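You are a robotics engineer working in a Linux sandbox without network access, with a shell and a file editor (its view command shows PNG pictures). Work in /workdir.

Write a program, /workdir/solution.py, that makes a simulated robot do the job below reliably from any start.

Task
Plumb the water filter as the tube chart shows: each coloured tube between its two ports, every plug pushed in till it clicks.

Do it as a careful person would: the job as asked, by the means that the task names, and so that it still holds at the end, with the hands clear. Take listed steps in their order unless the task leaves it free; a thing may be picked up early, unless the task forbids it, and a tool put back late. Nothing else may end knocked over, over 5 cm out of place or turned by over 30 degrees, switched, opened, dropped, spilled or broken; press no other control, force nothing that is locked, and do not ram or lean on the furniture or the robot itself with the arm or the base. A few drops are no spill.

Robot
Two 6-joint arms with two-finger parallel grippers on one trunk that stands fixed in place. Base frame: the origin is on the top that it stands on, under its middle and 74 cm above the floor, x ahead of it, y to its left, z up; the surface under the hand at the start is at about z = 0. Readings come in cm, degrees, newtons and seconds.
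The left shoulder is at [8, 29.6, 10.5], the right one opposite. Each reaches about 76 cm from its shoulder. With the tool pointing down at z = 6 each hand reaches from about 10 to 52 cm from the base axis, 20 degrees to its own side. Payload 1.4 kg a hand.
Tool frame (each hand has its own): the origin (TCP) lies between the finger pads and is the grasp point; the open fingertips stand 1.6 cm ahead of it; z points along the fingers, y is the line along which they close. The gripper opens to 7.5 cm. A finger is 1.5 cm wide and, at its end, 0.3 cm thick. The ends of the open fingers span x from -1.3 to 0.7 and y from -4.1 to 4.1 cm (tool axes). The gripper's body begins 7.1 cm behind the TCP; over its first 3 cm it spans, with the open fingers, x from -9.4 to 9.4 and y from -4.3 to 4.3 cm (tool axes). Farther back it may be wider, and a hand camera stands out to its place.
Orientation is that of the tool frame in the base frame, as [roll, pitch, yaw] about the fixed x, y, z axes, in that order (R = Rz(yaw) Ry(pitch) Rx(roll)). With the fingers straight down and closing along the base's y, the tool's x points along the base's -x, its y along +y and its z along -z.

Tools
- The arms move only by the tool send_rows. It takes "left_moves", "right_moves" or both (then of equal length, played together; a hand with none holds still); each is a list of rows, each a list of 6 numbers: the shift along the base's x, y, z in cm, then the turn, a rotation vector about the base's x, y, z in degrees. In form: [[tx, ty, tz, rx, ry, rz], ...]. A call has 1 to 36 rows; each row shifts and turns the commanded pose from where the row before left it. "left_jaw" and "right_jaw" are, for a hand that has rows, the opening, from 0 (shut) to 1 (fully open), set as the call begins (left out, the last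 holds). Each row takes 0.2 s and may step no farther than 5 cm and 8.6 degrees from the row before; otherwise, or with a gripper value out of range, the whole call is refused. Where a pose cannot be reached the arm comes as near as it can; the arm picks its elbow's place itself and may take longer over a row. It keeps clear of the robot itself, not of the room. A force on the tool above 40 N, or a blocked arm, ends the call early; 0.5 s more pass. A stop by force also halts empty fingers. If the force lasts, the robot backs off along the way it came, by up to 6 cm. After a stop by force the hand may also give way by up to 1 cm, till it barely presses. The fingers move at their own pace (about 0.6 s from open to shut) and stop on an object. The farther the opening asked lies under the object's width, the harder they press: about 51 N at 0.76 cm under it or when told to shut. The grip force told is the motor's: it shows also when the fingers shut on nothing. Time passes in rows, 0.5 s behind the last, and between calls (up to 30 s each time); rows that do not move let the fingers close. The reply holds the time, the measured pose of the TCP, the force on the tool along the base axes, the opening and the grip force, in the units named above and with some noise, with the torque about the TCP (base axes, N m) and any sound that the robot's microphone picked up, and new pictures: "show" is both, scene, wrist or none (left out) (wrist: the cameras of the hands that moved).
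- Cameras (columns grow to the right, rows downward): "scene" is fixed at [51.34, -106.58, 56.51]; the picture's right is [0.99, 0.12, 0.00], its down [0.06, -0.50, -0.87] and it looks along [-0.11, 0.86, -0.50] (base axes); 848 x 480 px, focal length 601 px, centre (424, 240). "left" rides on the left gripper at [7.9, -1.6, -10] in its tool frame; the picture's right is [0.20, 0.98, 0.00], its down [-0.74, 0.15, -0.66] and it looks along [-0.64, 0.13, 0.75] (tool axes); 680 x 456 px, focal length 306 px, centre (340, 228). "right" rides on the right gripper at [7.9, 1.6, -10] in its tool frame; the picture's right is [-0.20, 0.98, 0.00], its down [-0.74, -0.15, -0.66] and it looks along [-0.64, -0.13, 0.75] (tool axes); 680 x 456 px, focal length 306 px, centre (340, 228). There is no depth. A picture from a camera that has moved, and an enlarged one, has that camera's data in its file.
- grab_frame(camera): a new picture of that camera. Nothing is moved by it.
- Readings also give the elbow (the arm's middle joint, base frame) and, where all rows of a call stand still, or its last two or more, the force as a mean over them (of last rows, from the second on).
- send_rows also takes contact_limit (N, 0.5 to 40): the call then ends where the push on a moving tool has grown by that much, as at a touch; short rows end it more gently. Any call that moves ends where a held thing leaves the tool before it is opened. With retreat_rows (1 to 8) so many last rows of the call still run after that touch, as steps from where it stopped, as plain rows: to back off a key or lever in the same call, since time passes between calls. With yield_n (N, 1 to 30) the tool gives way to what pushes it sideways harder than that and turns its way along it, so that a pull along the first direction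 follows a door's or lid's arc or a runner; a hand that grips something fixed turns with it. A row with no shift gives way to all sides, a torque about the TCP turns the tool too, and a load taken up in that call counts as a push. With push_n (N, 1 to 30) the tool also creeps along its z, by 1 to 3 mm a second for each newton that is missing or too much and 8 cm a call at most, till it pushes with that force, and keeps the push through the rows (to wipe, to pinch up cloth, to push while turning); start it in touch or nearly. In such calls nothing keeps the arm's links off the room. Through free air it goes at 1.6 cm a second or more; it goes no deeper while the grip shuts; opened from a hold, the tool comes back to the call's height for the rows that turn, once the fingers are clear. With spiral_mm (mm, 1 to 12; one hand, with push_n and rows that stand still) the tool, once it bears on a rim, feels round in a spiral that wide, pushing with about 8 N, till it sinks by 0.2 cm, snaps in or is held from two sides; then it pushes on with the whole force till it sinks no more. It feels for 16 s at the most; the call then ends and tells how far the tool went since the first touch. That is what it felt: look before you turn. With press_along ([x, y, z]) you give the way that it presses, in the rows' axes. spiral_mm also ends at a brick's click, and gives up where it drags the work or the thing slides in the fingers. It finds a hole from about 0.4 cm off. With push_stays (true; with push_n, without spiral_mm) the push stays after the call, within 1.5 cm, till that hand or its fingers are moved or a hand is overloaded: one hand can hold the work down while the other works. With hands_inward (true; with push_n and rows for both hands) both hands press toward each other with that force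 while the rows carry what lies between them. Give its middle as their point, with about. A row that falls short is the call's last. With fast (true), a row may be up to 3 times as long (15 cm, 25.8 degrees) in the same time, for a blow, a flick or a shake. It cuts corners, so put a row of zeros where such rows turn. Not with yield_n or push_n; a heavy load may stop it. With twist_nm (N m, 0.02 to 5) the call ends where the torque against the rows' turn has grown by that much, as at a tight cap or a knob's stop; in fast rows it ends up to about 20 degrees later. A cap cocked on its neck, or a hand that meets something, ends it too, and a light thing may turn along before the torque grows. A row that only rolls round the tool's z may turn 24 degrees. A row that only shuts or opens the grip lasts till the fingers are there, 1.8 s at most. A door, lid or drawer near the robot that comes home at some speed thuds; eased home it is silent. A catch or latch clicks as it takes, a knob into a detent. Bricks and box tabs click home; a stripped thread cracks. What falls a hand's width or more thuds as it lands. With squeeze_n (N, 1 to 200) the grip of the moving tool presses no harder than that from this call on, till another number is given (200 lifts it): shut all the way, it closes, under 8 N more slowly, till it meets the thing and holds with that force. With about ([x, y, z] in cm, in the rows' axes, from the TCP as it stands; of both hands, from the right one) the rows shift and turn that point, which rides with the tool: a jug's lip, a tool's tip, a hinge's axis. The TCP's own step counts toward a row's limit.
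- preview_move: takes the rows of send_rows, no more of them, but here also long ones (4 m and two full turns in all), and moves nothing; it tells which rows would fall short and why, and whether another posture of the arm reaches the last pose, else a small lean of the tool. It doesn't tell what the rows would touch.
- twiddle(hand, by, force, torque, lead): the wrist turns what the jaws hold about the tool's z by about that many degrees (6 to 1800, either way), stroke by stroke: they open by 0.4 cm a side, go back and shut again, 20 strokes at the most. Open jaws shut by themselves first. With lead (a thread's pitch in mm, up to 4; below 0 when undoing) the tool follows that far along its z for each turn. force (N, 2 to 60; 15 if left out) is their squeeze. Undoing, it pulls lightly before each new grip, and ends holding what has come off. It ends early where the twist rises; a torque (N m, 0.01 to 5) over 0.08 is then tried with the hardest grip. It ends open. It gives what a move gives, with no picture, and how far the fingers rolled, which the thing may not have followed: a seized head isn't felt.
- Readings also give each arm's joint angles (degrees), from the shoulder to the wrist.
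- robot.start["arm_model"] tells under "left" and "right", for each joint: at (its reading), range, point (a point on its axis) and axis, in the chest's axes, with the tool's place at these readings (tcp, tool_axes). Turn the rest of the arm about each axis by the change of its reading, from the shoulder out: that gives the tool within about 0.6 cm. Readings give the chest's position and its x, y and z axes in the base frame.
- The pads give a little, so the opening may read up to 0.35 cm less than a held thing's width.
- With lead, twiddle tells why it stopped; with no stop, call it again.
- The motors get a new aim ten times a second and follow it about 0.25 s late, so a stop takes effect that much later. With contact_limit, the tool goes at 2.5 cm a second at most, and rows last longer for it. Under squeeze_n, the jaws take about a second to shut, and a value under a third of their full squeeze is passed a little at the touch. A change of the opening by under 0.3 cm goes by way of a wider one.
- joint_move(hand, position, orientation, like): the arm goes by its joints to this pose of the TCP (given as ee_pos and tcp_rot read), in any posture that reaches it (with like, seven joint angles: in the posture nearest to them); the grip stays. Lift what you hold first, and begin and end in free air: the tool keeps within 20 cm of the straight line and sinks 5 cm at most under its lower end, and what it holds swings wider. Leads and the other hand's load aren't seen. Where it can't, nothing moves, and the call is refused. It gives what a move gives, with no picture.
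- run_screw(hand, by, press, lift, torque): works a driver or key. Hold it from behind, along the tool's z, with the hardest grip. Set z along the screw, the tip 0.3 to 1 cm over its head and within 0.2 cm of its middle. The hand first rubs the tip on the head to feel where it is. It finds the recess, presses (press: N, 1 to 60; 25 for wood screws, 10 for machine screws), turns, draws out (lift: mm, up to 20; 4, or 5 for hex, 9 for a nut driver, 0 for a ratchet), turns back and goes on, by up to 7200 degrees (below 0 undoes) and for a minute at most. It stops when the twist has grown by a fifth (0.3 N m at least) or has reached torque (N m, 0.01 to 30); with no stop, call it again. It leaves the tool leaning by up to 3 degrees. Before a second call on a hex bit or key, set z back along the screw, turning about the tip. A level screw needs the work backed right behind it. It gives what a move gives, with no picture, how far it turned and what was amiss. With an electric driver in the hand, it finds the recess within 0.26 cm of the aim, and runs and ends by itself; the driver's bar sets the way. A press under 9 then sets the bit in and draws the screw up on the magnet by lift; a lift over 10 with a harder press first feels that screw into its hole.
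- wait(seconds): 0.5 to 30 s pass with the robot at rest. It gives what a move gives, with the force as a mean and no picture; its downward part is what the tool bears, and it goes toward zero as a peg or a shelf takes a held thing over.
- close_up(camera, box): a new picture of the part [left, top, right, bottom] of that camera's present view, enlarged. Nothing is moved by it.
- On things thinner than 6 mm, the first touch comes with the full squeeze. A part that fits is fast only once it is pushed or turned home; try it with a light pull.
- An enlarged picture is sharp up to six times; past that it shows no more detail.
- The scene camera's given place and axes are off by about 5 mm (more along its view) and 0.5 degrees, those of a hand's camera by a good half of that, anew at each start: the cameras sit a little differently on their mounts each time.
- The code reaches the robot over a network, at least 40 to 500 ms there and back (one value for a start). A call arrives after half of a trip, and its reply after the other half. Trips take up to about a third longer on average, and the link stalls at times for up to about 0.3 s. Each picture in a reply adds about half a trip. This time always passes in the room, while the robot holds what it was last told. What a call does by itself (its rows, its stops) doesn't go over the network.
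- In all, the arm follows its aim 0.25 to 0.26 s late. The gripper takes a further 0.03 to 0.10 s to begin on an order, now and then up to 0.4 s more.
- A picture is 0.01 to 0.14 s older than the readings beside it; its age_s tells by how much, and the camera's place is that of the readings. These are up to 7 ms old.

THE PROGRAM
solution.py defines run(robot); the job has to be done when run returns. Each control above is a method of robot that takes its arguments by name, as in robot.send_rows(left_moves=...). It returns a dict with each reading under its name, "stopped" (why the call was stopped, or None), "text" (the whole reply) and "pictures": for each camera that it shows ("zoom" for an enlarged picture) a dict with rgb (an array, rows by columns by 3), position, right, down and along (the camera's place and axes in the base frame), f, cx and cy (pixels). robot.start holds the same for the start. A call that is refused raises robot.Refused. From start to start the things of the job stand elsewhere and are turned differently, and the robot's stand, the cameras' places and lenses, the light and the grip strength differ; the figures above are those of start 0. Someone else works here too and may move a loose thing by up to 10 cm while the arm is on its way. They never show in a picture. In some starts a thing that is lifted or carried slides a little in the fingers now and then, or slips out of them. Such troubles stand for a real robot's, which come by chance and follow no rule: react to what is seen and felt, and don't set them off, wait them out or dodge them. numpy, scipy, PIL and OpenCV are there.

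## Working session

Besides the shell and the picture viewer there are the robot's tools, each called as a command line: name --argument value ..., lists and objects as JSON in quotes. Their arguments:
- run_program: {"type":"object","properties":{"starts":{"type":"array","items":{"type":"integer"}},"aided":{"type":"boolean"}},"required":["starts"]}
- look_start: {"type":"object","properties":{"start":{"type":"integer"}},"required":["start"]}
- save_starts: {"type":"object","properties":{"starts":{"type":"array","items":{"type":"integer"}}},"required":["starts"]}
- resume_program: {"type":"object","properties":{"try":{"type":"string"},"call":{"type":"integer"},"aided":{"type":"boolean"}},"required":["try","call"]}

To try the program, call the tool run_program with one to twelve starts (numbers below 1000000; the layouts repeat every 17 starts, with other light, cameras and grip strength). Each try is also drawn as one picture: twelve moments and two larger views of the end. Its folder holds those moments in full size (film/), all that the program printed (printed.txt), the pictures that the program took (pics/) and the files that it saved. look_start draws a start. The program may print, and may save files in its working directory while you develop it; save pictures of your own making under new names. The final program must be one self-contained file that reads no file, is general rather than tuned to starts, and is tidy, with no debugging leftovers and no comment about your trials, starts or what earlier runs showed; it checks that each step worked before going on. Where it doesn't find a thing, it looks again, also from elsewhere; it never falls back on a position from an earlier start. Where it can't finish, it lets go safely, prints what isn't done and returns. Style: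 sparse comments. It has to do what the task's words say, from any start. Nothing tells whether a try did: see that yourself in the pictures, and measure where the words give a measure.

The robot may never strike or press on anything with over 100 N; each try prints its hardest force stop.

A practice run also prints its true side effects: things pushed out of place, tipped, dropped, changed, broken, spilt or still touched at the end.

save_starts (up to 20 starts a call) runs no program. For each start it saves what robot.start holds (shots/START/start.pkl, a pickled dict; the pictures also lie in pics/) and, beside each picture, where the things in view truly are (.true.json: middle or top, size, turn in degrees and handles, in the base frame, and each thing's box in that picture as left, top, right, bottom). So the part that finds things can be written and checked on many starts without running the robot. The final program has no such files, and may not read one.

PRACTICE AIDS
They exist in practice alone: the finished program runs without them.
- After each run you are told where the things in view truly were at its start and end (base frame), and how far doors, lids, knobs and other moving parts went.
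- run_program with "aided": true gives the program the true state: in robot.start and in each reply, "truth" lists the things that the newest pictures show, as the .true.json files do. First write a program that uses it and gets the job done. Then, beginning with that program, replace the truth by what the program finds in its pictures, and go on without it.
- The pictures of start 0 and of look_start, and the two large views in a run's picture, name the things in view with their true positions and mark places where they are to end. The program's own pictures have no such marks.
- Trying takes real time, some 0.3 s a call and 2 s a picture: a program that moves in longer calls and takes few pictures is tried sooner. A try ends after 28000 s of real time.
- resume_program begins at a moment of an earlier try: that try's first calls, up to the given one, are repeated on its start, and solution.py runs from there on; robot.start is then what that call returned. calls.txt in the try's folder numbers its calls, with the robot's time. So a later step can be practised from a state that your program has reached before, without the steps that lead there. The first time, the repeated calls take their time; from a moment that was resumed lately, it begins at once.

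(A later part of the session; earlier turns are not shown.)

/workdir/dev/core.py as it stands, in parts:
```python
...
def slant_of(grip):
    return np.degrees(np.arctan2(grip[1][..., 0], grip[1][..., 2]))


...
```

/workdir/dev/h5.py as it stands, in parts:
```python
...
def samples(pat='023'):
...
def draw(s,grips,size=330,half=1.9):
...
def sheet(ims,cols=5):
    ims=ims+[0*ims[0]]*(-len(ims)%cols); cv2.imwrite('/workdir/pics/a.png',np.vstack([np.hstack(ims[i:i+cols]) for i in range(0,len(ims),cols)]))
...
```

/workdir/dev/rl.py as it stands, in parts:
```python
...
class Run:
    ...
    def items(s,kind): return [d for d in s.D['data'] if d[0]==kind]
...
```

```bash
cd /workdir; cat parts/p7*.py
```

```text
SURVEY = np.array([(-10, -15, 92, 85, 130, -95), (25, -15, 92, 85, 135, -100), (45, -5, 85, 85, 130, -95),
                   (0, -25, 105, 84, 90, 0), (-50, -15, 92, 85, 45, 100), (-20, -15, 92, 85, 50, 95),
                   (15, -15, 92, 85, 45, 100)], float)


class Tube:
    def __init__(self, colour, ports):
        self.colour, self.ports, self.seated = colour, ports, []
        self.length = 16.0
        self.place = None
        self.rests = None  # where the free plug may be once the other is seated
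        self.plan = None
        self.misses = self.turns = 0


class Job:
    def __init__(self, robot):
        self.arm = Arm(robot)
        self.room, self.cal = self.arm.room, self.arm.cal
        self.white, self.tubes = None, []
        self.held = None  # the plug's middle and axis in the tool's axes, and the side of the other plug

    def port(self, index):
        return apply(self.cal.board, PORT_XYZ[index])

    def shots(self, tube, views):
        return [(view, tint(view, tube.colour, self.white)) for view in views]

    def survey(self):
        """Parks the left arm, and finds the filter, the chart and the tubes."""
        arm, views, chart = self.arm, [], None
        left, right = arm.posture('left'), arm.posture()
        arm.follow([left, np.r_[left[0], -15, 110, 80, 90, 0], PARKED], 'left')
        arm.follow([right, np.r_[right[0], -20, 100, 82, 90, 0]], gap=0)
        for swing in (0, 12, -12):
            for q in SURVEY + [swing, 0, 0, 0, 0, 0]:
                if arm.follow([arm.posture(), q]):
                    raise Setback('the arm was stopped while looking round')
                views.append(arm.look())
            if calibrate(self.cal, views):
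                self.white = plate_colour(views, self.cal.board)
                chart = read_chart(views, self.cal.board, self.white)
            if chart:
                break
        else:
            raise Setback('the filter and its chart could not be made out')
        self.room.chart = chart[0]
        self.tubes = sorted((Tube(*item) for item in chart[1].items()), key=lambda tube: -PORT_XYZ[tube.ports, 1].sum())
        views = [table_view(view, self.room) for view in views]
        for tube in self.tubes:
            shots = self.shots(tube, views)
            plugs = lying_plugs(shots, self.cal.board[:3, 3], 54)
            if plugs:
                self.note_lying(tube, plugs, tube_trace(shots, plugs))
                reach = norm(self.room.tubes[tube.colour][:, :3] - plugs[0][0]).max()
                tube.length = reach - 0.7 if 9 < reach < 20 else tube.length
        self.room.span_table()

    def note_lying(self, tube, plugs, trace=()):
        tube.place = np.mean([plug[0] for plug in plugs], 0)
        parts = [plug_rod(*plug[:2]) for plug in plugs]
        if len(trace):
            parts.append(np.c_[trace, trace, np.full(len(trace), 0.5)])
        else:
            parts += [rods([middle, middle - tube.length * axis], 0.5) for middle, axis, _ in plugs]
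        self.room.tubes[tube.colour] = np.concatenate(parts)

    def look_at(self, points, slopes, distances, *more):
        arm = self.arm
        arm.travel(vantage(self.room, arm.posture(), arm.gap, np.atleast_2d(points), slopes, distances, *more))
        view = arm.look()
        self.follow_filter(view)
        return view

    def follow_filter(self, view):
        """Keeps up with the filter, should it have been moved; tells whether this view shows where it is."""
        empty, board = np.setdiff1d(np.arange(len(PORTS)), list(self.room.plugged)).astype(int), self.cal.board
        ports, eye = self.port(empty), view.camera[:3, 3]
        due = (view.sees(ports[:, None] + np.c_[RING, np.zeros(8)]).all(1) & (angle(eye - ports, UP) < 55)).sum()
        if due < 2:
            return False
        for reach in (0.5, 1.7, None):
            guess = board if reach else (find_board(view, board) or [None])[0]
            moved, agree = (None, 0) if guess is None else match_board(view, guess, empty, reach or 0.5)
            if agree >= max(2, due / 2) or (reach == 0.5 and agree >= due / 3):
                break
        else:
            return False
        change = moved @ inverse(board)
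        if norm(apply(change, ports) - ports).min() > 0.3 and agree > 1:
            self.cal.board = moved
            for tube in self.tubes:
                tube.plan = None if norm(moved[:3, 3] - board[:3, 3]) > 1.5 else tube.plan
                if tube.seated:
                    parts, tube.rests = self.room.tubes[tube.colour], apply(change, tube.rests)
                    parts[:, :6] = apply(change, parts[:, :6].reshape(-1, 3)).reshape(-1, 6)
        return True

    def search_spots(self, tube):
        x, y = grid(np.arange(-10, 80, 18.), np.arange(-80, 40, 18.))
        spots = np.stack([x, y, np.full_like(x, 2)], 1)
        spots = spots[(self.room.overhang(spots) < 8) & (self.room.firm_distance(spots) > 0)]
        if tube.place is None:
            return spots
        return np.r_[[tube.place], spots[np.argsort(norm(spots - tube.place))]]

    def find_free(self, tube):
        """The plugs of a tube that is in no port: where it was last, or else anywhere on the table."""
        for k, spot in enumerate(self.search_spots(tube)):
            try:
                view = self.look_at(spot, (0., 15, 30), (30, 36) if k else (22, 26, 30))
                shots = self.shots(tube, [table_view(view, self.room)])
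                plugs = lying_plugs(shots, spot, 20)
                if plugs and (k or len(plugs) < 2 or norm(plugs[0][0] - spot) > 7):
                    spot = plugs[0][0]
                    view = self.look_at(spot, (0., 15, 30), (22, 26, 30))
                    shots = self.shots(tube, [table_view(view, self.room)])
                    plugs = lying_plugs(shots, spot, 16)
                if plugs and tube.misses < 2:
                    self.note_lying(tube, plugs, tube_trace(shots, plugs))
                    return plugs
                if plugs or self.room.firm_distance(spot, True) < 8:
                    plugs = self.find_raised(tube, [plugs[0][0] if plugs else spot * [1, 1, 0] + 4 * UP], 14, [view])
                if plugs:
                    self.note_lying(tube, plugs)
                    return plugs
            except Setback:
                continue
        raise Setback('it is nowhere to be seen')

    def find_raised(self, tube, spots, reach, views=()):
        """The loose plugs near these spots, in any pose, from two views or more."""
        views, spots = [filter_view(view, self.room) for view in views], np.array(spots)
        centre, near = spots.mean(0), reach < 10
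        for sure in (None, 0.58, 0.5, 0.44)[len(views):]:
            eyes = [view.camera[:3, 3] for view in views]
            view = self.look_at(np.r_[spots + 0.8 * UP, spots - 0.8 * UP], (30., 40, 52) if near else (15., 30, 45),
                                (20, 24, 29) if near else (26, 31, 36), eyes, [tube.colour], near)
            views.append(filter_view(view, self.room))
            if sure:
                plugs = raised_plugs(self.shots(tube, views), self.room, centre, reach, bool(tube.seated))
                if plugs and plugs[0][2] > sure - 0.1 * (tube.colour == 'black'):
                    return plugs
                spots = np.array([plug[0] for plug in plugs]) if plugs else spots
        return []

    def confirm(self, tube, plug, closing, lies):
        """Takes a last look at a plug from near by; gives its middle and axis."""
        view, (middle, axis) = self.arm.look(), plug[:2]
        steep = angle(view.camera[:3, 3] - middle, -axis) > 40
        frame = np.stack([axis, closing, np.cross(axis, closing)], 1)
        spread = [0.35 if steep else 0.05, 0.35, 0, 0, 0, 4] if lies else [0.03, 0.15, 0.15, 0, 0, 0]
        *seen, match = fit_plug(self.shots(tube, [view]), middle, axis, spread, frame, pull=0.005)
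        if match[0] < 0.28 and tube.misses % 2 == 0:
            raise Setback('its plug is not where it was')
        return seen if lies and match[0] > 0.35 else (middle, axis)

    def close_on(self, T, middle, axis, side):
        arm = self.arm
        arm.settle(T, apply(inverse(T), middle), 3)
        if not 1.1 < arm.grip(0) < 1.6:
            raise Setback('the fingers missed its plug')
        self.held = (*grip_of(arm.tool, middle, axis), side)

    def take(self, tube, plug, theta, spin, others):
        """Takes a plug of a free tube from above."""
        closing = spun(plug[1], theta, spin)
        gap, shift = finger_room(plug, closing, others)
        self.arm.travel(self.cal.reading(shifted(grasps(*plug[:2], theta, spin), shift + 5 * UP)), gap)
        middle, axis = self.confirm(tube, plug, closing, abs(plug[1][2]) < 0.1 and plug[0][2] < 1)
        T = shifted(grasps(middle, axis, theta, spin), shift)
        self.arm.slide(shifted(T, 0.7 * UP))
        self.close_on(T, middle, axis, np.sign((others[0][0] - middle) @ closing))

    def take_hanging(self, tube, plug, theta, spin):
        T = grasps(*plug[:2], theta, spin)
        way = way_out(self.room, T, plug[1], OPEN)[::-1]
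        self.arm.travel(self.cal.reading(way[0]), OPEN)
        self.confirm(tube, plug, T[:3, 1], False)
        self.arm.slide(*way[1:], T, contact_limit=14)
        self.close_on(T, *plug[:2], 0)

    def load(self, tube):
        """The points that a carried tube fills, for poses of the tool."""
        middle, axis, side = self.held

        def points(tool):
            return densify(u_line(apply(tool, middle), tool[:, :3, :3] @ axis, side * tool[:, :3, 1], tube.length, 0.45), 2)

        return points

    def still_holds(self):
        if not 1.05 < self.arm.gap < 1.6:
            raise Setback('it slipped from the fingers')

    def lift(self, tube, height):
        self.arm.slide(shifted(self.arm.tool, height * UP), step=2)
        self.room.tubes.pop(tube.colour, None)
        self.still_holds()

    def lay_down(self, tube, T):
        arm = self.arm
        arm.travel(self.cal.reading(shifted(T, LIFT * UP)), load=self.load(tube))
        self.still_holds()
        arm.slide(shifted(T, 0.6 * UP))
        arm.settle(T, tries=2)
        middle, axis, side = self.held
        middle, axis = apply(T, middle), unit(T[:3, :3] @ axis * [1, 1, 0])
        self.note_lying(tube, [(middle + k * side * U_WIDTH * T[:3, 1], axis, 1) for k in (0, 1)])
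        arm.grip(2.6)
        self.held = None
        arm.slide(shifted(T, 6 * UP), step=2)

    def places(self, tube, start, anyhow):
        """Where a tube may be laid to be picked at the slant, or (with anyhow) else from straight above."""
        side = max(tube.plan, key=tube.plan.get)
        places = [places_to_lay(self.room, tube.colour, tube.length, side, start, theta) for theta in (SLANT, PLUMB)[:1 + anyhow]]
        return [np.concatenate(values) for values in zip(*places)]

    def first_plug(self, tube):
        """Takes a plug of a free tube to its port, or else lays the tube so that this can be done."""
        plugs = self.find_free(tube)
        tube.plan = tube.plan or first_ports(self.room, tube.colour, tube.ports, tube.length)
        if not tube.plan:
            raise Setback('its ports are out of reach')
        options, top = pick_options(self.room, tube.colour, plugs), max(tube.plan.values())[0]
        for rating, side, plug, theta, spin, others in options:
            if theta == SLANT and abs(spin) < 10 and rating > -0.3 and tube.plan.get(side, (-9,))[0] > top - 0.3 - 0.15 * tube.turns:
                self.take(tube, plug, theta, spin, others)
                self.lift(tube, 9)
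                _, port, bearing = tube.plan[side]
                self.arm.travel(self.cal.reading(self.over(self.port(port), bearing, *FIRST)), load=self.load(tube))
                self.seat(tube, port, bearing, FIRST[0])
                return
        places = self.places(tube, tube.place, tube.turns % 2 == 0)
        option = turning_pick(self.room, tube.colour, options, places)
        if option is None:
            raise Setback('it lies out of reach')
        self.take(tube, *option[2:])
        self.lift(tube, LIFT)
        self.put_back(tube, places)
        tube.turns += 1

    def put_back(self, tube, places):
        rating, T = lay_way(self.room, tube.colour, self.held, places)
        if rating < -5:
            raise Setback('there is no place to lay it')
        self.lay_down(tube, T)

    def second_plug(self, tube):
        arm, room = self.arm, self.room
        plugs = self.find_raised(tube, tube.rests, 7) or self.find_raised(tube, [self.seat_of(tube)], 24)
        if not plugs:
            raise Setback('its second plug is not to be seen')
        plug, seat, port = plugs[0], self.seat_of(tube), np.setdiff1d(tube.ports, tube.seated)[0]
        tube.rests = plug[0][None]
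        room.tubes[tube.colour] = arch_rods(seat, *plug[:2], tube.length)
        ends = end_ease(room, self.port(port), tube.colour)
        rating, theta, spin, bearing = second_grasp(room, tube.colour, seat, plug, tube.length, ends)
        if rating < -5:
            raise Setback('its second plug is out of reach')
        self.take_hanging(tube, plug, theta, spin)
        arm.slide(shifted(arm.tool, lift_of(plug)), self.over(self.port(port), bearing, *SECOND))
        self.seat(tube, port, bearing, SECOND[0])

    def seat_of(self, tube):
        return self.port(tube.seated[0]) + PLUG_FRONT * UP

    def over(self, hole, bearing, height, back=0.0):
        """The tool's pose with the held plug upright and its tip this high over a hole."""
        T = holding(self.held, hole + (PLUG_TIP + height) * UP, -UP, self.room.across(bearing))
        return drawn_back(T, -UP, back, 0)

    def tip(self):
        return self.held[0] + PLUG_TIP * self.held[1]

    def depth(self):
        return PORT_TOP - apply(self.arm.tool, self.tip())[2]

    def sight_hole(self, tube, port):
        """Where the port's hole is seen from just behind it."""
        view, before = self.arm.look(), self.port(port)
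        pixels = locate_ports(view, before[None], 0.6)[1]
        if len(pixels):
            return view.on_level(pixels[0], PORT_TOP)
        if not (self.follow_filter(view) or tube.misses) or norm(self.port(port) - before) > 1.5:
            raise Setback('its port is not where it was')
        return self.port(port)

    def measure_grip(self, tube):
        view = self.arm.close_up(apply(self.arm.tool, self.held[0]), 2.2)
        view.hidden[:] = 0
        grip, match = held_plug(self.shots(tube, [view])[0], self.cal.tool(view.q), self.held)
        self.held = (*grip, self.held[2])

    def seat(self, tube, port, bearing, height):
        """Feels the held plug into a port, pushes it home and lets go."""
        arm, room = self.arm, self.room
        self.still_holds()
        hole = self.sight_hole(tube, port)
        self.measure_grip(tube)
        arm.slide(self.over(hole, bearing, height), self.over(hole, bearing, 0.6))
        self.push_home(self.find_hole(hole, bearing), bearing)
        arm.grip(3.0)
        tube.seated.append(port)
        seat, away = self.seat_of(tube), self.held[2] * room.across(bearing)
        tube.rests = rest_places(room, seat, away) if len(tube.seated) < 2 else hole[None] + PLUG_FRONT * UP
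        tube.misses, self.held = 0, None
        room.tubes[tube.colour] = arch_rods(seat, tube.rests[0], unit(-UP - 0.15 * away), tube.length)
        way = way_out(room, arm.tool, -UP, arm.gap)
        room.plugged.add(port)
        arm.slide(*way)

    def find_hole(self, hole, bearing):
        """Pokes round where a hole should be till the stem sinks in; gives the place."""
        arm, tip = self.arm, self.tip()
        ahead, aside = self.room.across(bearing + np.array([90, 0]))
        x, y = grid(*[np.arange(-0.7, 0.71, 0.07)] * 2)
        spots, odds = hole + x[:, None] * ahead + y[:, None] * aside, (1 + (x / 0.25) ** 2 + (y / 0.16) ** 2) ** -2
        catch = np.exp(-(norm(spots[:, None] - spots) / 0.2) ** 2)
        aim, arm.clicks, pokes = hole, 0, []
        for _ in range(10):
            above, below = self.over(aim, bearing, 0.45), self.over(aim, bearing, -0.45)
            arm.settle(above, tip, 2)
            arm.press(tip, (shifted(above, (arm.tool[2, 3] - above[2, 3]) * UP), 0, 0), (below, 0, 3), (below, 0, 1), (below, -8, 2))
            pokes.append((self.depth(), aim))
            rim = min(poke[0] for poke in pokes)
            if self.depth() > min(0.7, rim + 0.5):
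                return aim
            self.still_holds()
            odds *= 1 - 0.9 * np.exp(-(norm((spots - apply(arm.tool, tip) - 0.15 * ahead)[:, :2]) / 0.19) ** 4)
            aim = pokes[0][1] if len(pokes) == 2 and pokes[0][0] > rim + 0.5 else spots[(catch @ odds).argmax()]
            arm.press(tip, (shifted(above, 0.3 * UP), 0, 3), (self.over(aim, bearing, 0.6), 0, 2))
        raise Setback('its plug did not find the hole')

    def push_home(self, hole, bearing):
        """Pushes a plug whose stem is in its hole till it clicks, and tries it with a light pull."""
        arm = self.arm
        for force in (21, 26, 29):
            seated = self.over(hole, bearing, -STEM)
            arm.press(self.tip(), (seated, -force, 4))
            if arm.clicks or force == 29:
                break
            self.take_anew(hole, bearing)
        pushed = self.depth()
        arm.press(self.tip(), (seated, 6 if arm.clicks else 11, 5))
        holds = pushed - self.depth() < 1.4
        arm.press(self.tip(), (seated, 0, 2))
        if not holds:
            raise Setback('its plug did not click home')

    def take_anew(self, hole, bearing):
        """Lets a plug that stands askew in its hole right itself, and grips it again."""
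        arm, middle = self.arm, hole + (PLUG_TIP - CATCH) * UP
        arm.press(self.tip(), (self.over(hole, bearing, -CATCH), 0, 4))
        arm.grip(2.2)
        self.close_on(holding(usual_grip(slant_of(self.held)), middle, -UP, self.room.across(bearing)), middle, -UP, self.held[2])
        arm.aim = self.cal.reading(self.over(hole, bearing, -CATCH))

    def hang_back(self, tube):
        """Brings a second plug back beside the first, onto a cartridge if there is one."""
        arm, seat = self.arm, self.seat_of(tube)
        here = apply(arm.tool, self.held[0])
        toward = azimuth(tube.rests[0] - seat) + np.arange(-60, 61, 5.)
        rests = np.concatenate([rest_places(self.room, seat, heading(a))[-1:] for a in toward])
        rest = rests[(norm(rests - tube.rests[0]) - 2 * rests[:, 2]).argmin()]
        arm.slide(*(shifted(arm.tool, step) for step in (2 * UP, (rest - here) * [1, 1, 0] + 2 * UP)))
        tube.rests = rest[None]
        arm.slide(shifted(arm.tool, (max(rest[2], 7) - here[2] - 2) * UP), contact_limit=4)

    def let_go(self, tube):
        """Puts down what the hand holds and gets the hand clear."""
        arm = self.arm
        try:
            if self.held is not None and arm.gap > 1:
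                if tube.seated:
                    self.hang_back(tube)
                else:
                    arm.slide(shifted(arm.tool, max(LIFT + 2 - arm.tool[2, 3], 0) * UP))
                    self.put_back(tube, self.places(tube, arm.tool[:3, 3], True))
                    return
        except Setback:
            pass
        if self.held is not None and not tube.seated:
            tube.place = arm.tool[:3, 3] * [1, 1, 0] + PLUG_RADIUS * UP
        self.held = None
        arm.grip(3.0)
        arm.back_off()

    def step(self, tube):
        try:
            self.second_plug(tube) if tube.seated else self.first_plug(tube)
        except Setback as setback:
            print(f'{tube.colour} tube: {setback}')
            tube.misses += 1
            self.let_go(tube)
            if tube.misses % 2 == 0 or 'port' in str(setback):
                self.inspect()

    def inspect(self):
        """Looks over the filter, and takes ports that are empty off the list of those done."""
        for y in (10, -10):
            view = self.look_at(apply(self.cal.board, [0, y, PORT_TOP + 1]), (15., 30, 45), (30, 36), (), COLOURS)
            empty = set(locate_ports(view, self.port(np.arange(len(PORTS))), 0.3)[0])
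            self.room.plugged -= empty
            for tube in self.tubes:
                if set(tube.seated) & empty:
                    print(f'{tube.colour} tube: a plug has come out')
                    tube.place, tube.seated = self.seat_of(tube), [port for port in tube.seated if port not in empty]

    def plumb(self):
        for _ in range(2):
            for tube in self.tubes:
                tube.misses, steps = 0, 0
                while len(tube.seated) < 2 and tube.misses < 6 and steps < 14:
                    self.step(tube)
                    steps += 1
            self.inspect()
            if all(len(tube.seated) == 2 for tube in self.tubes):
                return


def run(robot):
    job = Job(robot)
    try:
        job.survey()
        job.plumb()
    except (Setback, robot.Refused) as setback:
        print(f'Stopped: {setback}')
    for tube in job.tubes:
        missing = [PORT_NAMES[port] for port in tube.ports if port not in tube.seated]
        if missing:
            print(f'Not done: the {tube.colour} tube is not plugged into {" and ".join(missing)}')
    if job.tubes and all(len(tube.seated) == 2 for tube in job.tubes):
        print('All tubes are plugged in.')
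```

```bash
cd /workdir; sed -n 140,290p parts/p2*.py; cat dev/wrap.py dev/h5.py dev/rl.py dev/lg.sh dev/build.py dev/ed.py
```

```text
    miss = abs((origin[:, None] + scale[:, None] * model)[:, :, None] - seen)
    votes = (np.clip(1 - miss / 1.5, 0, 1) * np.minimum(score, 2.5)).max(2).sum(1)
    best, read = None, view.camera
    for k in np.argsort(-votes)[:40:4]:
        board = flat_pose(origin[k].real, origin[k].imag, np.degrees(np.angle(scale[k])))
        ports, matched = apply(board, PORT_XYZ), miss[k].min(1) < 1.3
        if matched.sum() < 4:
            continue
        view.camera = resect(view, ports[matched], view.project(points[miss[k].argmin(1)[matched]]), 2, 5)[0]
        found, pixels = locate_ports(view, ports, 0.3)
        if len(found) >= 4:
            error = resect(view, ports[found], pixels, 2, 5)[1]
            good = error < 0.6
            if best is None or good.sum() > len(best[1]):
                best = board, found[good], pixels[good]
        view.camera = read
    return best


def match_board(view, board, empty, reach):
    """The filter's pose, near a guess, that fits the empty ports in a view; and how many of them agree."""
    found, pixels = locate_ports(view, apply(board, PORT_XYZ[empty]), reach)
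    if not len(found):
        return board, 0
    seen = view.on_level(pixels, PORT_TOP)

    def errors(v):
        return np.r_[(apply(board @ flat_pose(*v), PORT_XYZ[empty[found]]) - seen).ravel(), 0.02 * v[2]]

    fit = least_squares(errors, np.zeros(3), loss='soft_l1', f_scale=0.1)
    return board @ flat_pose(*fit.x), (norm(fit.fun[:-1].reshape(-1, 3)) < 0.25).sum()


class Calibration:
    """Where one arm's tool and camera truly are for a reading, and where the filter is.

    The unknowns: the tilt and height of the arm's foot, the joints' offsets, the camera's
    mount, the joints' sag under the arm's weight, and the filter's place on the table.
    """
    SPREAD = np.r_[0.8, 0.8, 0.3, [0.8] * 3, [2.5] * 3, [0.35] * 3, [0.3] * 3, 0.06, 0.1, 0.5, 0.5, 30, 30, 30]
    USUAL = np.r_[np.zeros(15), 0.03, 0.08, 0.4, 0.4, 0, 0, 0]
    SHAKE = np.repeat([0.06, 0.15], 3)

    def __init__(self, hand, mount):
        self.hand, self.given_mount = hand, mount
        self.values, self.sightings = self.USUAL.copy(), []

    @property
    def board(self):
        return flat_pose(*self.values[19:])

    @board.setter
    def board(self, T):
        self.values[19:] = T[0, 3], T[1, 3], azimuth(T[:3, 0])

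    @property
    def mount(self):
        return self.given_mount @ nudge(self.values[9:15])

    def foot(self, v):
        R = turn([v[0], v[1], 0])
        return pose(R, SHOULDER[self.hand] - R @ SHOULDER[self.hand] + v[2] * UP)

    def bias(self, q, v):
        (shoulder, elbow, _, wrist, centre, outward), T = links(self.hand, q)
        side = np.cross(UP, heading(q[..., 0]))
        hand = centre + 5 * T[..., :3, 2]

        def lever(point, pivot, axis):
            return -0.1 * (np.cross(point - pivot, UP) * axis).sum(-1)

        load = np.stack([1.7 * lever(elbow, shoulder, side) + lever(wrist, shoulder, side) + 1.2 * lever(hand, shoulder, side),
                         lever(wrist, elbow, side) + 1.2 * lever(hand, elbow, side),
                         1.2 * lever(hand, wrist, side), 1.2 * lever(hand, centre, -outward)], -1)
        none = np.zeros_like(load[..., :1])
        return v[3:9] + np.concatenate([none, load * v[15:19], none], -1)

    def tool(self, q, v=None):
        v = self.values if v is None else v
        return self.foot(v) @ forward(self.hand, q + self.bias(q, v))

    def reading(self, T):
        """The joint readings at which the tool truly has the pose T."""
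        q = joints(self.hand, inverse(self.foot(self.values)) @ T)
        return q - self.bias(q, self.values)

    def note(self, view, found, pixels):
        ports = apply(self.board, PORT_XYZ[found])
        here = view.project(ports)
        J = np.stack([(view.project(ports, view.camera @ nudge(d)) - here).ravel() for d in np.diag(self.SHAKE)], 1)
        noise = 0.15 * np.sqrt(view.f / 306)
        whiten = np.linalg.inv(np.linalg.cholesky(J @ J.T + noise ** 2 * np.eye(len(J))))
        self.sightings.append((view.q, PORT_XYZ[found], (pixels - view.centre) / view.f, whiten * view.f))

    def fit(self):
        q = np.array([s[0] for s in self.sightings])

        def errors(v):
            seen_from = inverse(self.tool(q, v) @ self.given_mount @ nudge(v[9:15])) @ flat_pose(*v[19:])
            out = [((v - self.USUAL) / self.SPREAD)[:19]]
            for T, (_, ports, slopes, whiten) in zip(seen_from, self.sightings):
                local = apply(T, ports)
                out.append(whiten @ (local[:, :2] / local[:, 2:] - slopes).ravel())
            return np.concatenate(out)

        self.values = least_squares(errors, self.values, loss='soft_l1', f_scale=3, x_scale=self.SPREAD,
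                                    max_nfev=40).x


def calibrate(cal, views):
    """Fits a calibration to the ports in the first views; tells whether enough of them were seen."""
    boards = sorted(((find_board(view), view) for view in views), key=lambda item: -len(item[0][1]) if item[0] else 0)
    if not boards[0][0] or len(boards[0][0][1]) < 6:
        return False
    board, cal.sightings = boards[0][0][0], []
    cal.board = board
    for seen, view in boards:
        if seen and len(seen[1]) >= 5 and norm(seen[0][:3, 3] - board[:3, 3]) < 6:
            cal.note(view, *seen[1:])
    for reach in (0.8, 0.4, None):
        cal.fit()
        for view in views:
            view.camera = cal.tool(view.q) @ cal.mount
        if reach:
            sightings = [(view, *locate_ports(view, apply(cal.board, PORT_XYZ), reach)) for view in views]
            sightings = [sighting for sighting in sightings if len(sighting[1]) >= 2]
            if len(sightings) < 4:
                return False
            cal.sightings = []
            for sighting in sightings:
                cal.note(*sighting)
    return True


def reading_pose(reply, hand):
    return pose(Rotation.from_euler('xyz', reply[hand + '_tcp_rot'], degrees=True).as_matrix(), reply[hand + '_ee_pos'])


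def camera_pose(picture):
    axes = np.stack([picture['right'], picture['down'], picture['along']], 1)
    return pose(Rotation.from_matrix(axes).as_matrix(), picture['position'])


# ---- development wrapper ----
import pickle, time, os, json, traceback, functools
np.set_printoptions(precision=2, suppress=True, linewidth=220)
LOG = open('log.txt', 'w', buffering=1)
class Rec:
    def __init__(s, rb, n=0): s.rb, s.start, s.n, s.Refused, s.t, s.truth, s.keep = rb, rb.start, n, rb.Refused, 0, None, []
    def __getattr__(s, name):
        def f(**k):
            s.n += 1; r = getattr(s.rb, name)(**k); s.t = r.get('time', s.t); s.truth = r.get('truth', s.truth) if r.get('pictures') else s.truth
            extra = [l[:150] for l in r.get('text', '').split('\n') if not l.startswith(('left_', 'right_', 'chest', 'time', 'right joints', 'left joints', 'stops so far', 'stopped in'))]
            if name == 'send_rows':
                rows = k.get('right_moves', k.get('left_moves'))
                s.keep.append((s.n, k, {a: b for a, b in r.items() if a not in ('pictures', 'truth')}))
                if extra or r['stopped']: say('   !', (r['stopped'] or '')[:110], extra, 'F', r['right_wrist_force'], 'at', r['right_ee_pos'])
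            return r
        return f
R = None; DEPTH = [0]; DATA = []
T0 = time.time(); LIMIT = dict(setbacks=4, time=1700)
class Abort(Exception): pass
def say(*a): print('%4d %4.0f' % (R.n, R.t), ' ' * DEPTH[0], *a, file=LOG)
def short(v):
    if isinstance(v, Tube): return v.colour
    if isinstance(v, (View, Room)): return '.'
    if isinstance(v, np.ndarray): return str(v[:3, 3] if v.shape == (4, 4) else v) if v.size <= 16 else 'arr%s' % (v.shape,)
    if isinstance(v, (list, tuple)): return '(' + ' '.join(short(k) for k in v[:6]) + ')'
    if isinstance(v, dict): return '{' + ' '.join('%s:%s' % (a, short(b)) for a, b in list(v.items())[:2]) + '}'
    if isinstance(v, (float, np.floating)): return '%.2f' % v
    return str(v)[:20]
def spy(owner, name, args=True, after=None):
    f = getattr(owner, name) if isinstance(owner, type) else owner[name]
    @functools.wraps(f)
    def g(*a, **k):
        t = time.process_time()
        if args == 'pre': say('>', name, short(a[1:]))
        DEPTH[0] += 1
        try: r = f(*a, **k)
        except Setback as e: DEPTH[0] -= 1; say('x', name, e); raise
        DEPTH[0] -= 1
        t = time.process_time() - t
        if args != 'pre' or r is not None or after: say('<', name, short(a[1:]) if args is True else '', '=', short(r) if name != 'pick_options' else '', after(a, r) if after else '', '[%.1fs]' % t if t > .5 else '')
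        return r
    setattr(owner, name, g) if isinstance(owner, type) else owner.__setitem__(name, g)
def true_plugs(colour):
    T = R.truth
    if T is None: return ''
    T = T['things'] if isinstance(T, dict) else T
    return ' '.join('%s y%.0f t%s' % (t['centre'], t['yaw'], t.get('tilt')) for t in T if t['name'] == colour + ' tube plug')
def keep_view(a, r):
    v = copy.copy(r); v.rgb = v.hidden = None; DATA.append(('view', R.n, v, JOB.cal.tool(r.q), r.hidden.any(), R.truth)); r.n = R.n
    return ''
def note(kind):
    def f(a, r):
        shots = a[0] if isinstance(a[0], list) else [a[0]]
        DATA.append((kind, R.n, [(getattr(v, 'n', None), v.camera) for v, _ in shots], CUR[0], [k for k in a[1:] if not isinstance(k, Room)], r, R.truth)); return true_plugs(CUR[0])
    return f
CUR = ['-']; SETBACKS = [0]; HOLE = [None]
def install():
    cv2.setNumThreads(1)
    G = globals()
    for n in ('find_free', 'find_raised', 'take', 'take_hanging', 'lay_down', 'seat', 'take_anew', 'hang_back', 'let_go', 'inspect', 'lift'): spy(Job, n, 'pre')
    spy(Job, 'push_home', False, lambda a, r: '')
    def where(j):
        d = apply(j.arm.tool, j.tip()) - HOLE[0]; y = j.arm.tool[:3, 1]
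        return 'f %.2f s %.2f F %s T %s w %s' % (d @ np.cross(UP, y), d @ y, j.arm.state.get('right_mean force'), j.arm.state['right_torque'], j.arm.gap)
    spy(Job, 'depth', False, lambda a, r: where(a[0]))
    def hole(a, r): HOLE[0] = r; return 'off %s' % (r - a[0].port(a[2]))
    spy(Job, 'sight_hole', True, hole); spy(Job, 'follow_filter', False, lambda a, r: a[0].cal.values[19:])
    spy(Arm, 'settle', False, lambda a, r: 'err %s rot %s' % (apply(a[0].tool, a[2] if len(a) > 2 else [0, 0, 0]) - apply(a[1], a[2] if len(a) > 2 else [0, 0, 0]), turn_vector(a[0].tool[:3, :3] @ a[1][:3, :3].T)))
    spy(Arm, 'grip'); spy(Arm, 'travel', True, lambda a, r: 'err %s' % (a[0].posture() - a[1]))
    f = Arm.view
    def view(s, p): r = f(s, p); keep_view(None, r); return r
    Arm.view = view
    sg = G['second_grasp']
    def second(*a):
        r = sg(*a)
        if len(a[3]) == 3: say('second_grasp', short(r))
        return r
    G['second_grasp'] = second
    for n in ('lying_plugs', 'raised_plugs'): spy(G, n, False, note(n))
    spy(G, 'held_plug', False, lambda a, r: 'from %s th %.1f -> %.1f ' % (a[2][0], slant_of(a[2]), slant_of(r[0])) + note('held_plug')(a, r))
    spy(G, 'pick_options', False, lambda a, r: [(round(float(o[0]), 2), int(o[1]), int(o[3]), int(o[4])) for o in r[:5]]); spy(G, 'lay_way', False) if 0 else None
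    for n in ('first_ports', 'read_chart'): spy(G, n, False)
    spy(G, 'calibrate', False, lambda a, r: a[0].values)
    ff = G['fit_plug']
    def fp(*a, **k):
        r = ff(*a, **k)
        if len(a) == 5: say('confirm', short(r), 'from', short(a[1:3]), true_plugs(CUR[0])); note('confirm')(a, r)
        return r
    G['fit_plug'] = fp
    lg = Job.let_go
    def let_go(s, tube): SETBACKS[0] += 1; return lg(s, tube)
    Job.let_go = let_go
    st = Job.step
    def step(s, tube):
        CUR[0] = tube.colour; say('== step', tube.colour, tube.seated, 'cpu %.0f real %.0f' % (time.process_time(), time.time() - T0))
        if SETBACKS[0] >= LIMIT['setbacks'] or R.t > LIMIT['time']: raise Abort
        rb, state = s.arm.robot, s.arm.state; s.arm.robot = None
        pickle.dump(_plain(s, rb), open('state_%d.pkl' % R.n, 'wb')); s.arm.robot = rb
        st(s, tube)
    Job.step = step
def _plain(j, rb):
    return dict(white=j.white, tubes=[vars(t) for t in j.tubes], cal=vars(j.cal), room={k: v for k, v in vars(j.room).items() if k not in ('cal', 'robot')}, start={k: v for k, v in rb.start.items()})
_run = run; _Job = Job.__init__; JOB = None
def run(robot):
    global R
    resume = json.load(open('/workdir/dev/resume.json')) if os.path.exists('/workdir/dev/resume.json') else None
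    R = Rec(robot, resume['call'] if resume else 0); install()
    def init(s, rb):
        global JOB
        JOB = s
        if not resume: return _Job(s, rb)
        S = pickle.load(open('/workdir/runs/%s/state_%d.pkl' % (resume['try'], resume['call']), 'rb')); now = rb.start; rb.start = S['start']; _Job(s, rb)
        s.arm.state = now if 'right_ee_pos' in now else rb.wait(seconds=.5)
        s.white = S['white']; vars(s.cal).update(S['cal']); vars(s.room).update(S['room']); s.room.plugged = {p for t in S['tubes'] for p in t['seated']}
        for d in S['tubes']: t = Tube(d['colour'], d['ports']); vars(t).update(d); t.plan = None; s.tubes.append(t)
        s.survey = lambda: None
        if resume.get('only'): s.plumb = lambda: [s.step(t) for t in s.tubes if t.colour in resume['only'] for _ in range(resume.get('steps', 6)) if len(t.seated) < 2]
    Job.__init__ = init
    try: _run(R)
    except Abort: print('aborted')
    except Exception: traceback.print_exc(file=LOG); print(traceback.format_exc()[-600:])
    finally:
        for d in DATA:
            if d[0] == 'view': d[2].__class__ = type('V', (), {}); 
        pickle.dump(dict(data=[(d[0], d[1], vars(d[2]), *d[3:]) if d[0] == 'view' else d for d in DATA], rows=R.keep, white=JOB.white, values=JOB.cal.values), open('data.pkl', 'wb'))
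        import resource; print('time %.0f calls %d cpu %.0f real %.0f mem %d' % (R.t, R.n, time.process_time(), time.time() - T0, resource.getrusage(0).ru_maxrss / 1000))
# in-hand samples with truth
from near import *
def samples(pat='023'):
    out=[]
    for d in sorted(sum((glob.glob('/workdir/runs/%s_*'%p) for p in pat.split(',')),[])):
        R=Run(os.path.basename(d))
        for _,n,vs,col,args,res,truth in R.items('held_plug'):
            v=R.view(vs[0][0],hide=False); tool,grip=args[0],args[1]
            tp=tplugs(truth,col); G=apply(tool,grip[0])
            t=min(tp,key=lambda t:norm(np.array(t['centre'])-G)) if tp else None
            out.append(dict(name=os.path.basename(d)[:3]+'_'+os.path.basename(d)[9:]+'_%d'%n,v=v,col=col,tool=tool,grip=grip,fit=res,truth=t,white=R.white,R=R,n=n))
    return out
def draw(s,grips,size=330,half=1.9):
    v=s['v']; c=v.project(apply(s['tool'],s['grip'][0]-.3*s['grip'][1])); k=size/2/(half*v.f/14)
    M=np.array([[k,0,size/2-k*c[0]],[0,k,size/2-k*c[1]]]); im=cv2.warpAffine(v.rgb[...,::-1].copy(),M,(size,size),flags=cv2.INTER_CUBIC)
    a=np.linspace(0,6.29,40)[:,None]
    for g,colr in grips:
        m,ax=apply(s['tool'],g[0]),s['tool'][:3,:3]@g[1]; u=unit(np.cross(ax,[1,.3,0])); w=np.cross(ax,u)
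        for al,r in ((PLUG_REAR,.46),(-PLUG_FRONT,.75),(PLUG_FRONT,.75)):
            p=v.project(m+al*ax+r*(np.cos(a)*u+np.sin(a)*w))*k+M[:,2]
            for x in p: cv2.circle(im,tuple(np.int32(x)),0,colr,-1)
    cv2.putText(im,'%s t%s th%.0f>%.0f'%(s['name'],s['truth'] and s['truth'].get('tilt'),slant_of(s['grip']),slant_of(grips[-1][0]) if grips else 0),(2,14),0,.45,(255,255,255))
    return im
def sheet(ims,cols=5):
    ims=ims+[0*ims[0]]*(-len(ims)%cols); cv2.imwrite('/workdir/pics/a.png',np.vstack([np.hstack(ims[i:i+cols]) for i in range(0,len(ims),cols)]))
if __name__=='__main__':
    S=samples(); print(len(S)); print(S[0]['truth'])
    pick=[s for s in S if s['name'] in '023_2_43 023_2_64 023_2_125 023_2_155 023_2_209 023_2_242 023_2_322 023_5_170 023_5_221 023_6_87 023_9_58 023_13_112'.split()]
    sheet([draw(s,[(s['fit'][0],(255,255,0))],390) for s in pick],4)
import pickle,sys,glob,os,numpy as np,cv2
from core import *
import core
np.set_printoptions(precision=2, suppress=True, linewidth=220)
class Run:
    def __init__(s,name):
        s.dir=glob.glob('/workdir/runs/%s*'%name)[0]
        class U(pickle.Unpickler):
            def find_class(self,m,n):
                if hasattr(core,n) and not m.startswith(('numpy','builtins')): return getattr(core,n)
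                return super().find_class(m,n)
        s.U=U
        s.D=U(open(s.dir+'/data.pkl','rb')).load(); s.white=s.D['white']
        pics=sorted((f for f in glob.glob(s.dir+'/pics/*.png') if not os.path.basename(f).startswith('000')),key=lambda f:int(os.path.basename(f).split('_')[0]))
        vs=[d for d in s.D['data'] if d[0]=='view']
        assert len(pics)>=len(vs),(len(pics),len(vs))
        s.files={d[1]:f for d,f in zip(vs,pics[-len(vs):])}; s.vs={d[1]:d for d in vs}
    def view(s,n,camera=None,hide=True):
        d=s.vs[n]; v=View.__new__(View); vars(v).update(d[2]); v.rgb=cv2.imread(s.files[n])[...,::-1].copy(); v.hidden=np.zeros(v.rgb.shape[:2],np.uint8); v.tool=d[3]; v.truth=d[5]
        if hide: hide_fingers(v,d[3])
        if camera is not None: v.camera=camera
        return v
    def items(s,kind): return [d for d in s.D['data'] if d[0]==kind]
    def state(s,n): return s.U(open(s.dir+'/state_%d.pkl'%n,'rb')).load()
def tplugs(truth,colour):
    T=truth['things'] if isinstance(truth,dict) else truth
    return [t for t in T if t['name']==colour+' tube plug']
#!/bin/bash
# lg.sh RUN from to : condensed log
awk -v a=${2:-0} -v b=${3:-9999} '$1>=a && $1<=b' /workdir/runs/$1*/log.txt | grep -vE 'follow_filter|< settle|> lift|< find_free|< find_raised|> find_free|pick_options|< push_home|< grip \([23]|lying_plugs' | uniq | sed -E 's/np.int64//g; s/np.float64//g; s/\[ +/[/g; s/ +/ /g; s/ = None//; s/err \[[^]]*\] ?//; s/ T \[[^]]*\]//; s/from \(\[.*\]\) \[/| [/; s/the force on the tool changed.*\[\]/limit/; s/\[[0-9.]+s\]//' | cut -c1-${W:-210}
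import glob,sys
def source(): return ''.join(open(f).read() for f in sorted(glob.glob('/workdir/parts/p*.py'))).rstrip()+'\n'
if __name__=='__main__':
    s=source()
    open('/workdir/dev/core.py','w').write(s)
    if len(sys.argv)>1:
        extra=''.join('\n\n'+open(f).read() for f in sys.argv[1:] if f!='final')
        open('/workdir/solution.py','w').write(s+extra)
def sub(path, old, new, count=1):
    s=open(path).read(); assert old in s,(path,old[:60]); open(path,'w').write(s.replace(old,new,count))
def cut(path, a, b, new):
    s=open(path).read(); i=s.index(a); j=s.index(b,i) if b else len(s); open(path,'w').write(s[:i]+new+s[j:])
P1,P2,P3,P4,P5,P6,P7=['/workdir/parts/'+n for n in ('p1_geometry.py','p2_calibration.py','p3_room.py','p4_arm.py','p5_sight.py','p6_plan.py','p7_job.py')]
```

```bash
cd /workdir/dev; cat near.py | head -30; cat > h6.py <<'E'
from h5 import *
S=samples('022,023'); print(len(S))
pickle.dump([{k:v for k,v in s.items() if k!='R'} for s in S],open('/tmp/S.pkl','wb'))
for s in S: print(s['name'],s['col'],'th %.1f'%slant_of(s['grip']),s['grip'][0],s['truth'] and (s['truth'].get('tilt'),s['truth']['yaw'],s['truth']['size']), s['v'].f, s['v'].gap)
pick=[s for s in S if s['name'] in '023_2_43 023_2_64 023_2_125 023_2_155 023_5_170 023_13_112'.split()]
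sheet([draw(s,[],520) if 0 else draw(s,[(s['grip'],(255,255,0))],520) for s in pick],3)
E
python3 h6.py
```

```text
# near.py RUN call : which spheres are nearest to firm things after that call
from rl import *
def world(R,n):
    ns=sorted(int(f.split('_')[-1][:-4]) for f in glob.glob(R.dir+'/state_*.pkl')); S=R.state(max(k for k in ns if k<=n))
    cal=Calibration.__new__(Calibration); vars(cal).update(S['cal']); room=Room(cal,PARKED); vars(room).update(S['room']); return cal,room,S
if __name__=='__main__':
  R=Run(sys.argv[1])
  for n in map(int,sys.argv[2:]):
    cal,room,S=world(R,n); k,r=[(k,r) for m,k,r in R.D['rows'] if m==n][0]
    q=joints('right',reading_pose(r,'right')); T=cal.tool(q); c,rad,mg=body_spheres('right',q,T,r['right_grip_width'])
    d=room.firm_distance(c)-rad; print(n,'tcp',T[:3,3],'board',apply(inverse(cal.board),T[:3,3]),'z',T[:3,2]@cal.board[:3,:3],'q',q); print(r['text'][:700]); print(np.array(k['right_moves']))
    for i in np.argsort(d)[:4]: print('  ',apply(inverse(T),c[i]),rad[i],'d %.2f'%d[i],'at board',apply(inverse(cal.board),c[i]))
38
022_2_42 red th -44.9 [-0.35 -0.    1.46] (2, 87.0, [1.5, 1.4, 4.6]) 1469.2 1.28
022_2_96 red th -44.7 [-0.39 -0.    1.52] (2, 87.0, [1.5, 1.4, 4.6]) 1486.7 1.34
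022_2_117 red th -35.1 [-0.29 -0.    1.43] (2, 105.0, [1.5, 1.4, 4.6]) 1476.1 1.36
022_2_172 orange th -45.0 [-0.39  0.    1.49] (2, -96.0, [1.5, 1.4, 4.6]) 1484.8 1.34
022_2_208 orange th -35.1 [-0.24  0.    1.38] (7, -95.0, [1.5, 1.4, 4.6]) 1469.2 1.35
022_5_55 red th -44.9 [-0.33  0.    1.46] (2, 73.0, [1.5, 1.4, 4.6]) 1465.7 1.36
022_5_98 red th -25.3 [-0.25 -0.    1.39] (2, 84.0, [1.5, 1.4, 4.6]) 1453.9 1.31
023_0_59 red th -44.7 [-0.18  0.    1.64] (2, 117.0, [1.5, 1.4, 4.6]) 1508.2 1.3
023_0_100 red th -25.0 [-0.28 -0.    1.54] (4, 131.0, [1.5, 1.4, 4.6]) 1508.2 1.32
023_0_137 orange th -44.9 [-0.   -0.    1.68] (3, -80.0, [1.5, 1.4, 4.6]) 1497.4 1.31
023_0_194 orange th -14.9 [-0.09 -0.    1.31] (1, -81.0, [1.5, 1.4, 4.6]) 1469.2 1.33
023_0_230 yellow th -44.6 [-0.12  0.    1.65] (1, 58.0, [1.5, 1.4, 4.6]) 1508.2 1.31
023_13_87 red th -45.0 [-0.29  0.    1.58] (1, 115.0, [1.5, 1.4, 4.6]) 1497.4 1.32
023_13_112 red th -30.1 [-0.3  -0.    1.51] (2, 111.0, [1.5, 1.4, 4.6]) 1497.4 1.32
023_13_166 red th -30.1 [-0.25  0.    1.47] (1, 112.0, [1.5, 1.4, 4.6]) 1484.8 1.32
023_13_219 orange th -44.9 [-0.32 -0.    1.51] (2, -84.0, [1.5, 1.4, 4.6]) 1497.4 1.3
023_2_43 red th -44.7 [-0.25  0.    1.59] (2, 80.0, [1.5, 1.4, 4.6]) 1484.8 1.33
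023_2_64 red th -35.2 [-0.37 -0.    1.43] (3, 97.0, [1.5, 1.4, 4.6]) 1484.8 1.32
023_2_125 orange th -44.9 [-0.4 -0.   1.5] (2, -95.0, [1.5, 1.4, 4.6]) 1484.8 1.27
023_2_155 orange th -30.3 [-0.26  0.    1.39] (11, -99.0, [1.5, 1.4, 4.6]) 1469.2 1.31
023_2_209 orange th -35.3 [-0.32 -0.    1.42] (1, -106.0, [1.5, 1.4, 4.6]) 1469.2 1.3
023_2_242 yellow th -44.6 [-0.31  0.    1.53] (1, 79.0, [1.5, 1.4, 4.6]) 1484.8 1.28
023_2_274 yellow th -40.0 [-0.4  0.   1.4] (0, 75.0, [1.5, 1.4, 4.6]) 1484.8 1.33
023_2_322 green th -44.8 [-0.37  0.    1.47] (1, -131.0, [1.5, 1.4, 4.6]) 1484.8 1.32
023_5_54 red th -45.0 [-0.23 -0.    1.67] (1, 84.0, [1.5, 1.4, 4.6]) 1476.1 1.29
023_5_75 red th -44.9 [-0.32 -0.    1.36] (2, 107.0, [1.5, 1.4, 4.6]) 1453.9 1.36
023_5_147 orange th -44.8 [-0.26 -0.    1.6 ] (1, -95.0, [1.5, 1.4, 4.6]) 1469.2 1.3
023_5_170 orange th -30.1 [-0.09 -0.    1.36] (15, -90.0, [1.5, 1.4, 4.6]) 1438.9 1.29
023_5_221 orange th -30.1 [-0.21 -0.    1.43] (2, -95.0, [1.5, 1.4, 4.6]) 1453.9 1.31
023_5_256 yellow th -44.7 [-0.17  0.    1.64] (1, 77.0, [1.5, 1.4, 4.6]) 1465.7 1.3
023_5_295 yellow th -30.1 [-0.21  0.    1.41] (4, 76.0, [1.5, 1.4, 4.6]) 1453.9 1.35
023_5_333 green th -44.3 [-0.11 -0.    1.62] (1, -133.0, [1.5, 1.4, 4.6]) 1465.7 1.29
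023_6_63 red th -44.8 [-0.35  0.    1.42] (2, 110.0, [1.5, 1.4, 4.6]) 1438.9 1.27
023_6_87 red th -34.9 [-0.31  0.    1.38] (7, 121.0, [1.5, 1.4, 4.6]) 1438.9 1.31
023_6_123 orange th -44.9 [-0.32  0.    1.43] (1, -83.0, [1.5, 1.4, 4.6]) 1445.4 1.32
023_9_58 red th -44.3 [-0.32 -0.    1.51] (7, 112.0, [1.5, 1.4, 4.6]) 1500.8 1.33
023_9_125 red th -44.7 [-0.31  0.    1.4 ] (0, 132.0, [1.5, 1.4, 4.6]) 1500.8 1.33
023_9_179 orange th -44.9 [-0.29 -0.    1.47] (1, -81.0, [1.5, 1.4, 4.6]) 1500.8 1.32
```

View /workdir/pics/a.png

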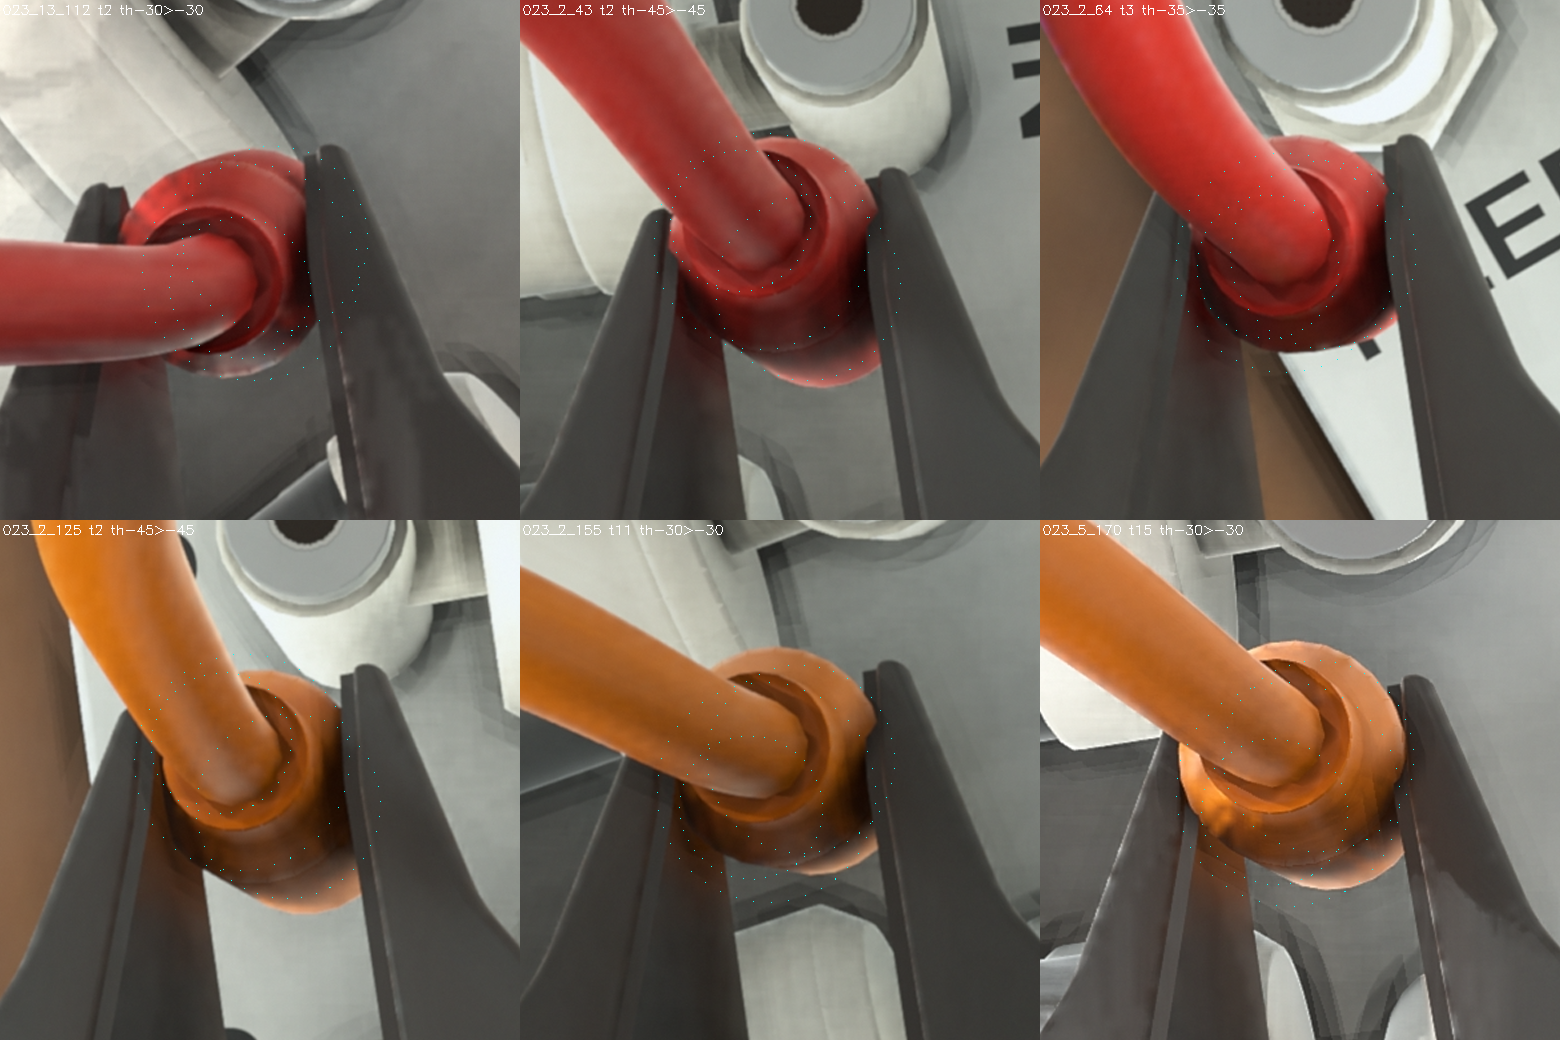

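```bash
cd /workdir; ls runs | tr '\n' ' '; echo; for d in runs/00[1-9]* runs/01*; do n=$(ls $d/pics/*zoom*.png 2>/dev/null | wc -l); [ $n -gt 0 ] && echo $d $n; done; cat dev/mont.py
```

```text
002_start12 003_start12 004_start16 005_start16 006_start12 007_start0 007_start1 007_start9 008_start10 008_start11 008_start12 008_start13 008_start2 008_start3 008_start5 008_start6 009_start2 010_start2 011_start2 012_start2 013_start2 014_start2 015_start2 016_start2 017_start2 018_start2 019_start2 020_start2 021_start2 022_start2 022_start5 022_start6 022_start9 023_start0 023_start13 023_start2 023_start5 023_start6 023_start9 
runs/003_start12 3
runs/004_start16 6
runs/005_start16 9
runs/009_start2 2
runs/010_start2 6
runs/011_start2 4
runs/012_start2 2
runs/013_start2 3
runs/014_start2 1
runs/016_start2 8
runs/017_start2 3
runs/019_start2 18
import sys,glob
from PIL import Image, ImageDraw
def mont(files,out='/workdir/pics/a.png',cols=3,w=560):
    ims=[Image.open(f).convert('RGB') for f in files]
    h=max(int(i.height*w/i.width) for i in ims)
    rows=(len(ims)+cols-1)//cols
    W=Image.new('RGB',(w*cols,h*rows))
    for k,(i,f) in enumerate(zip(ims,files)):
        i=i.resize((w,int(i.height*w/i.width)),Image.LANCZOS); ImageDraw.Draw(i).text((3,3),f.split('/')[-1],fill=(255,0,255))
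        W.paste(i,((k%cols)*w,(k//cols)*h))
    W.save(out)
if __name__=='__main__':
    cols,w=int(sys.argv[1]),int(sys.argv[2]); mont(sys.argv[3:],cols=cols,w=w)
```

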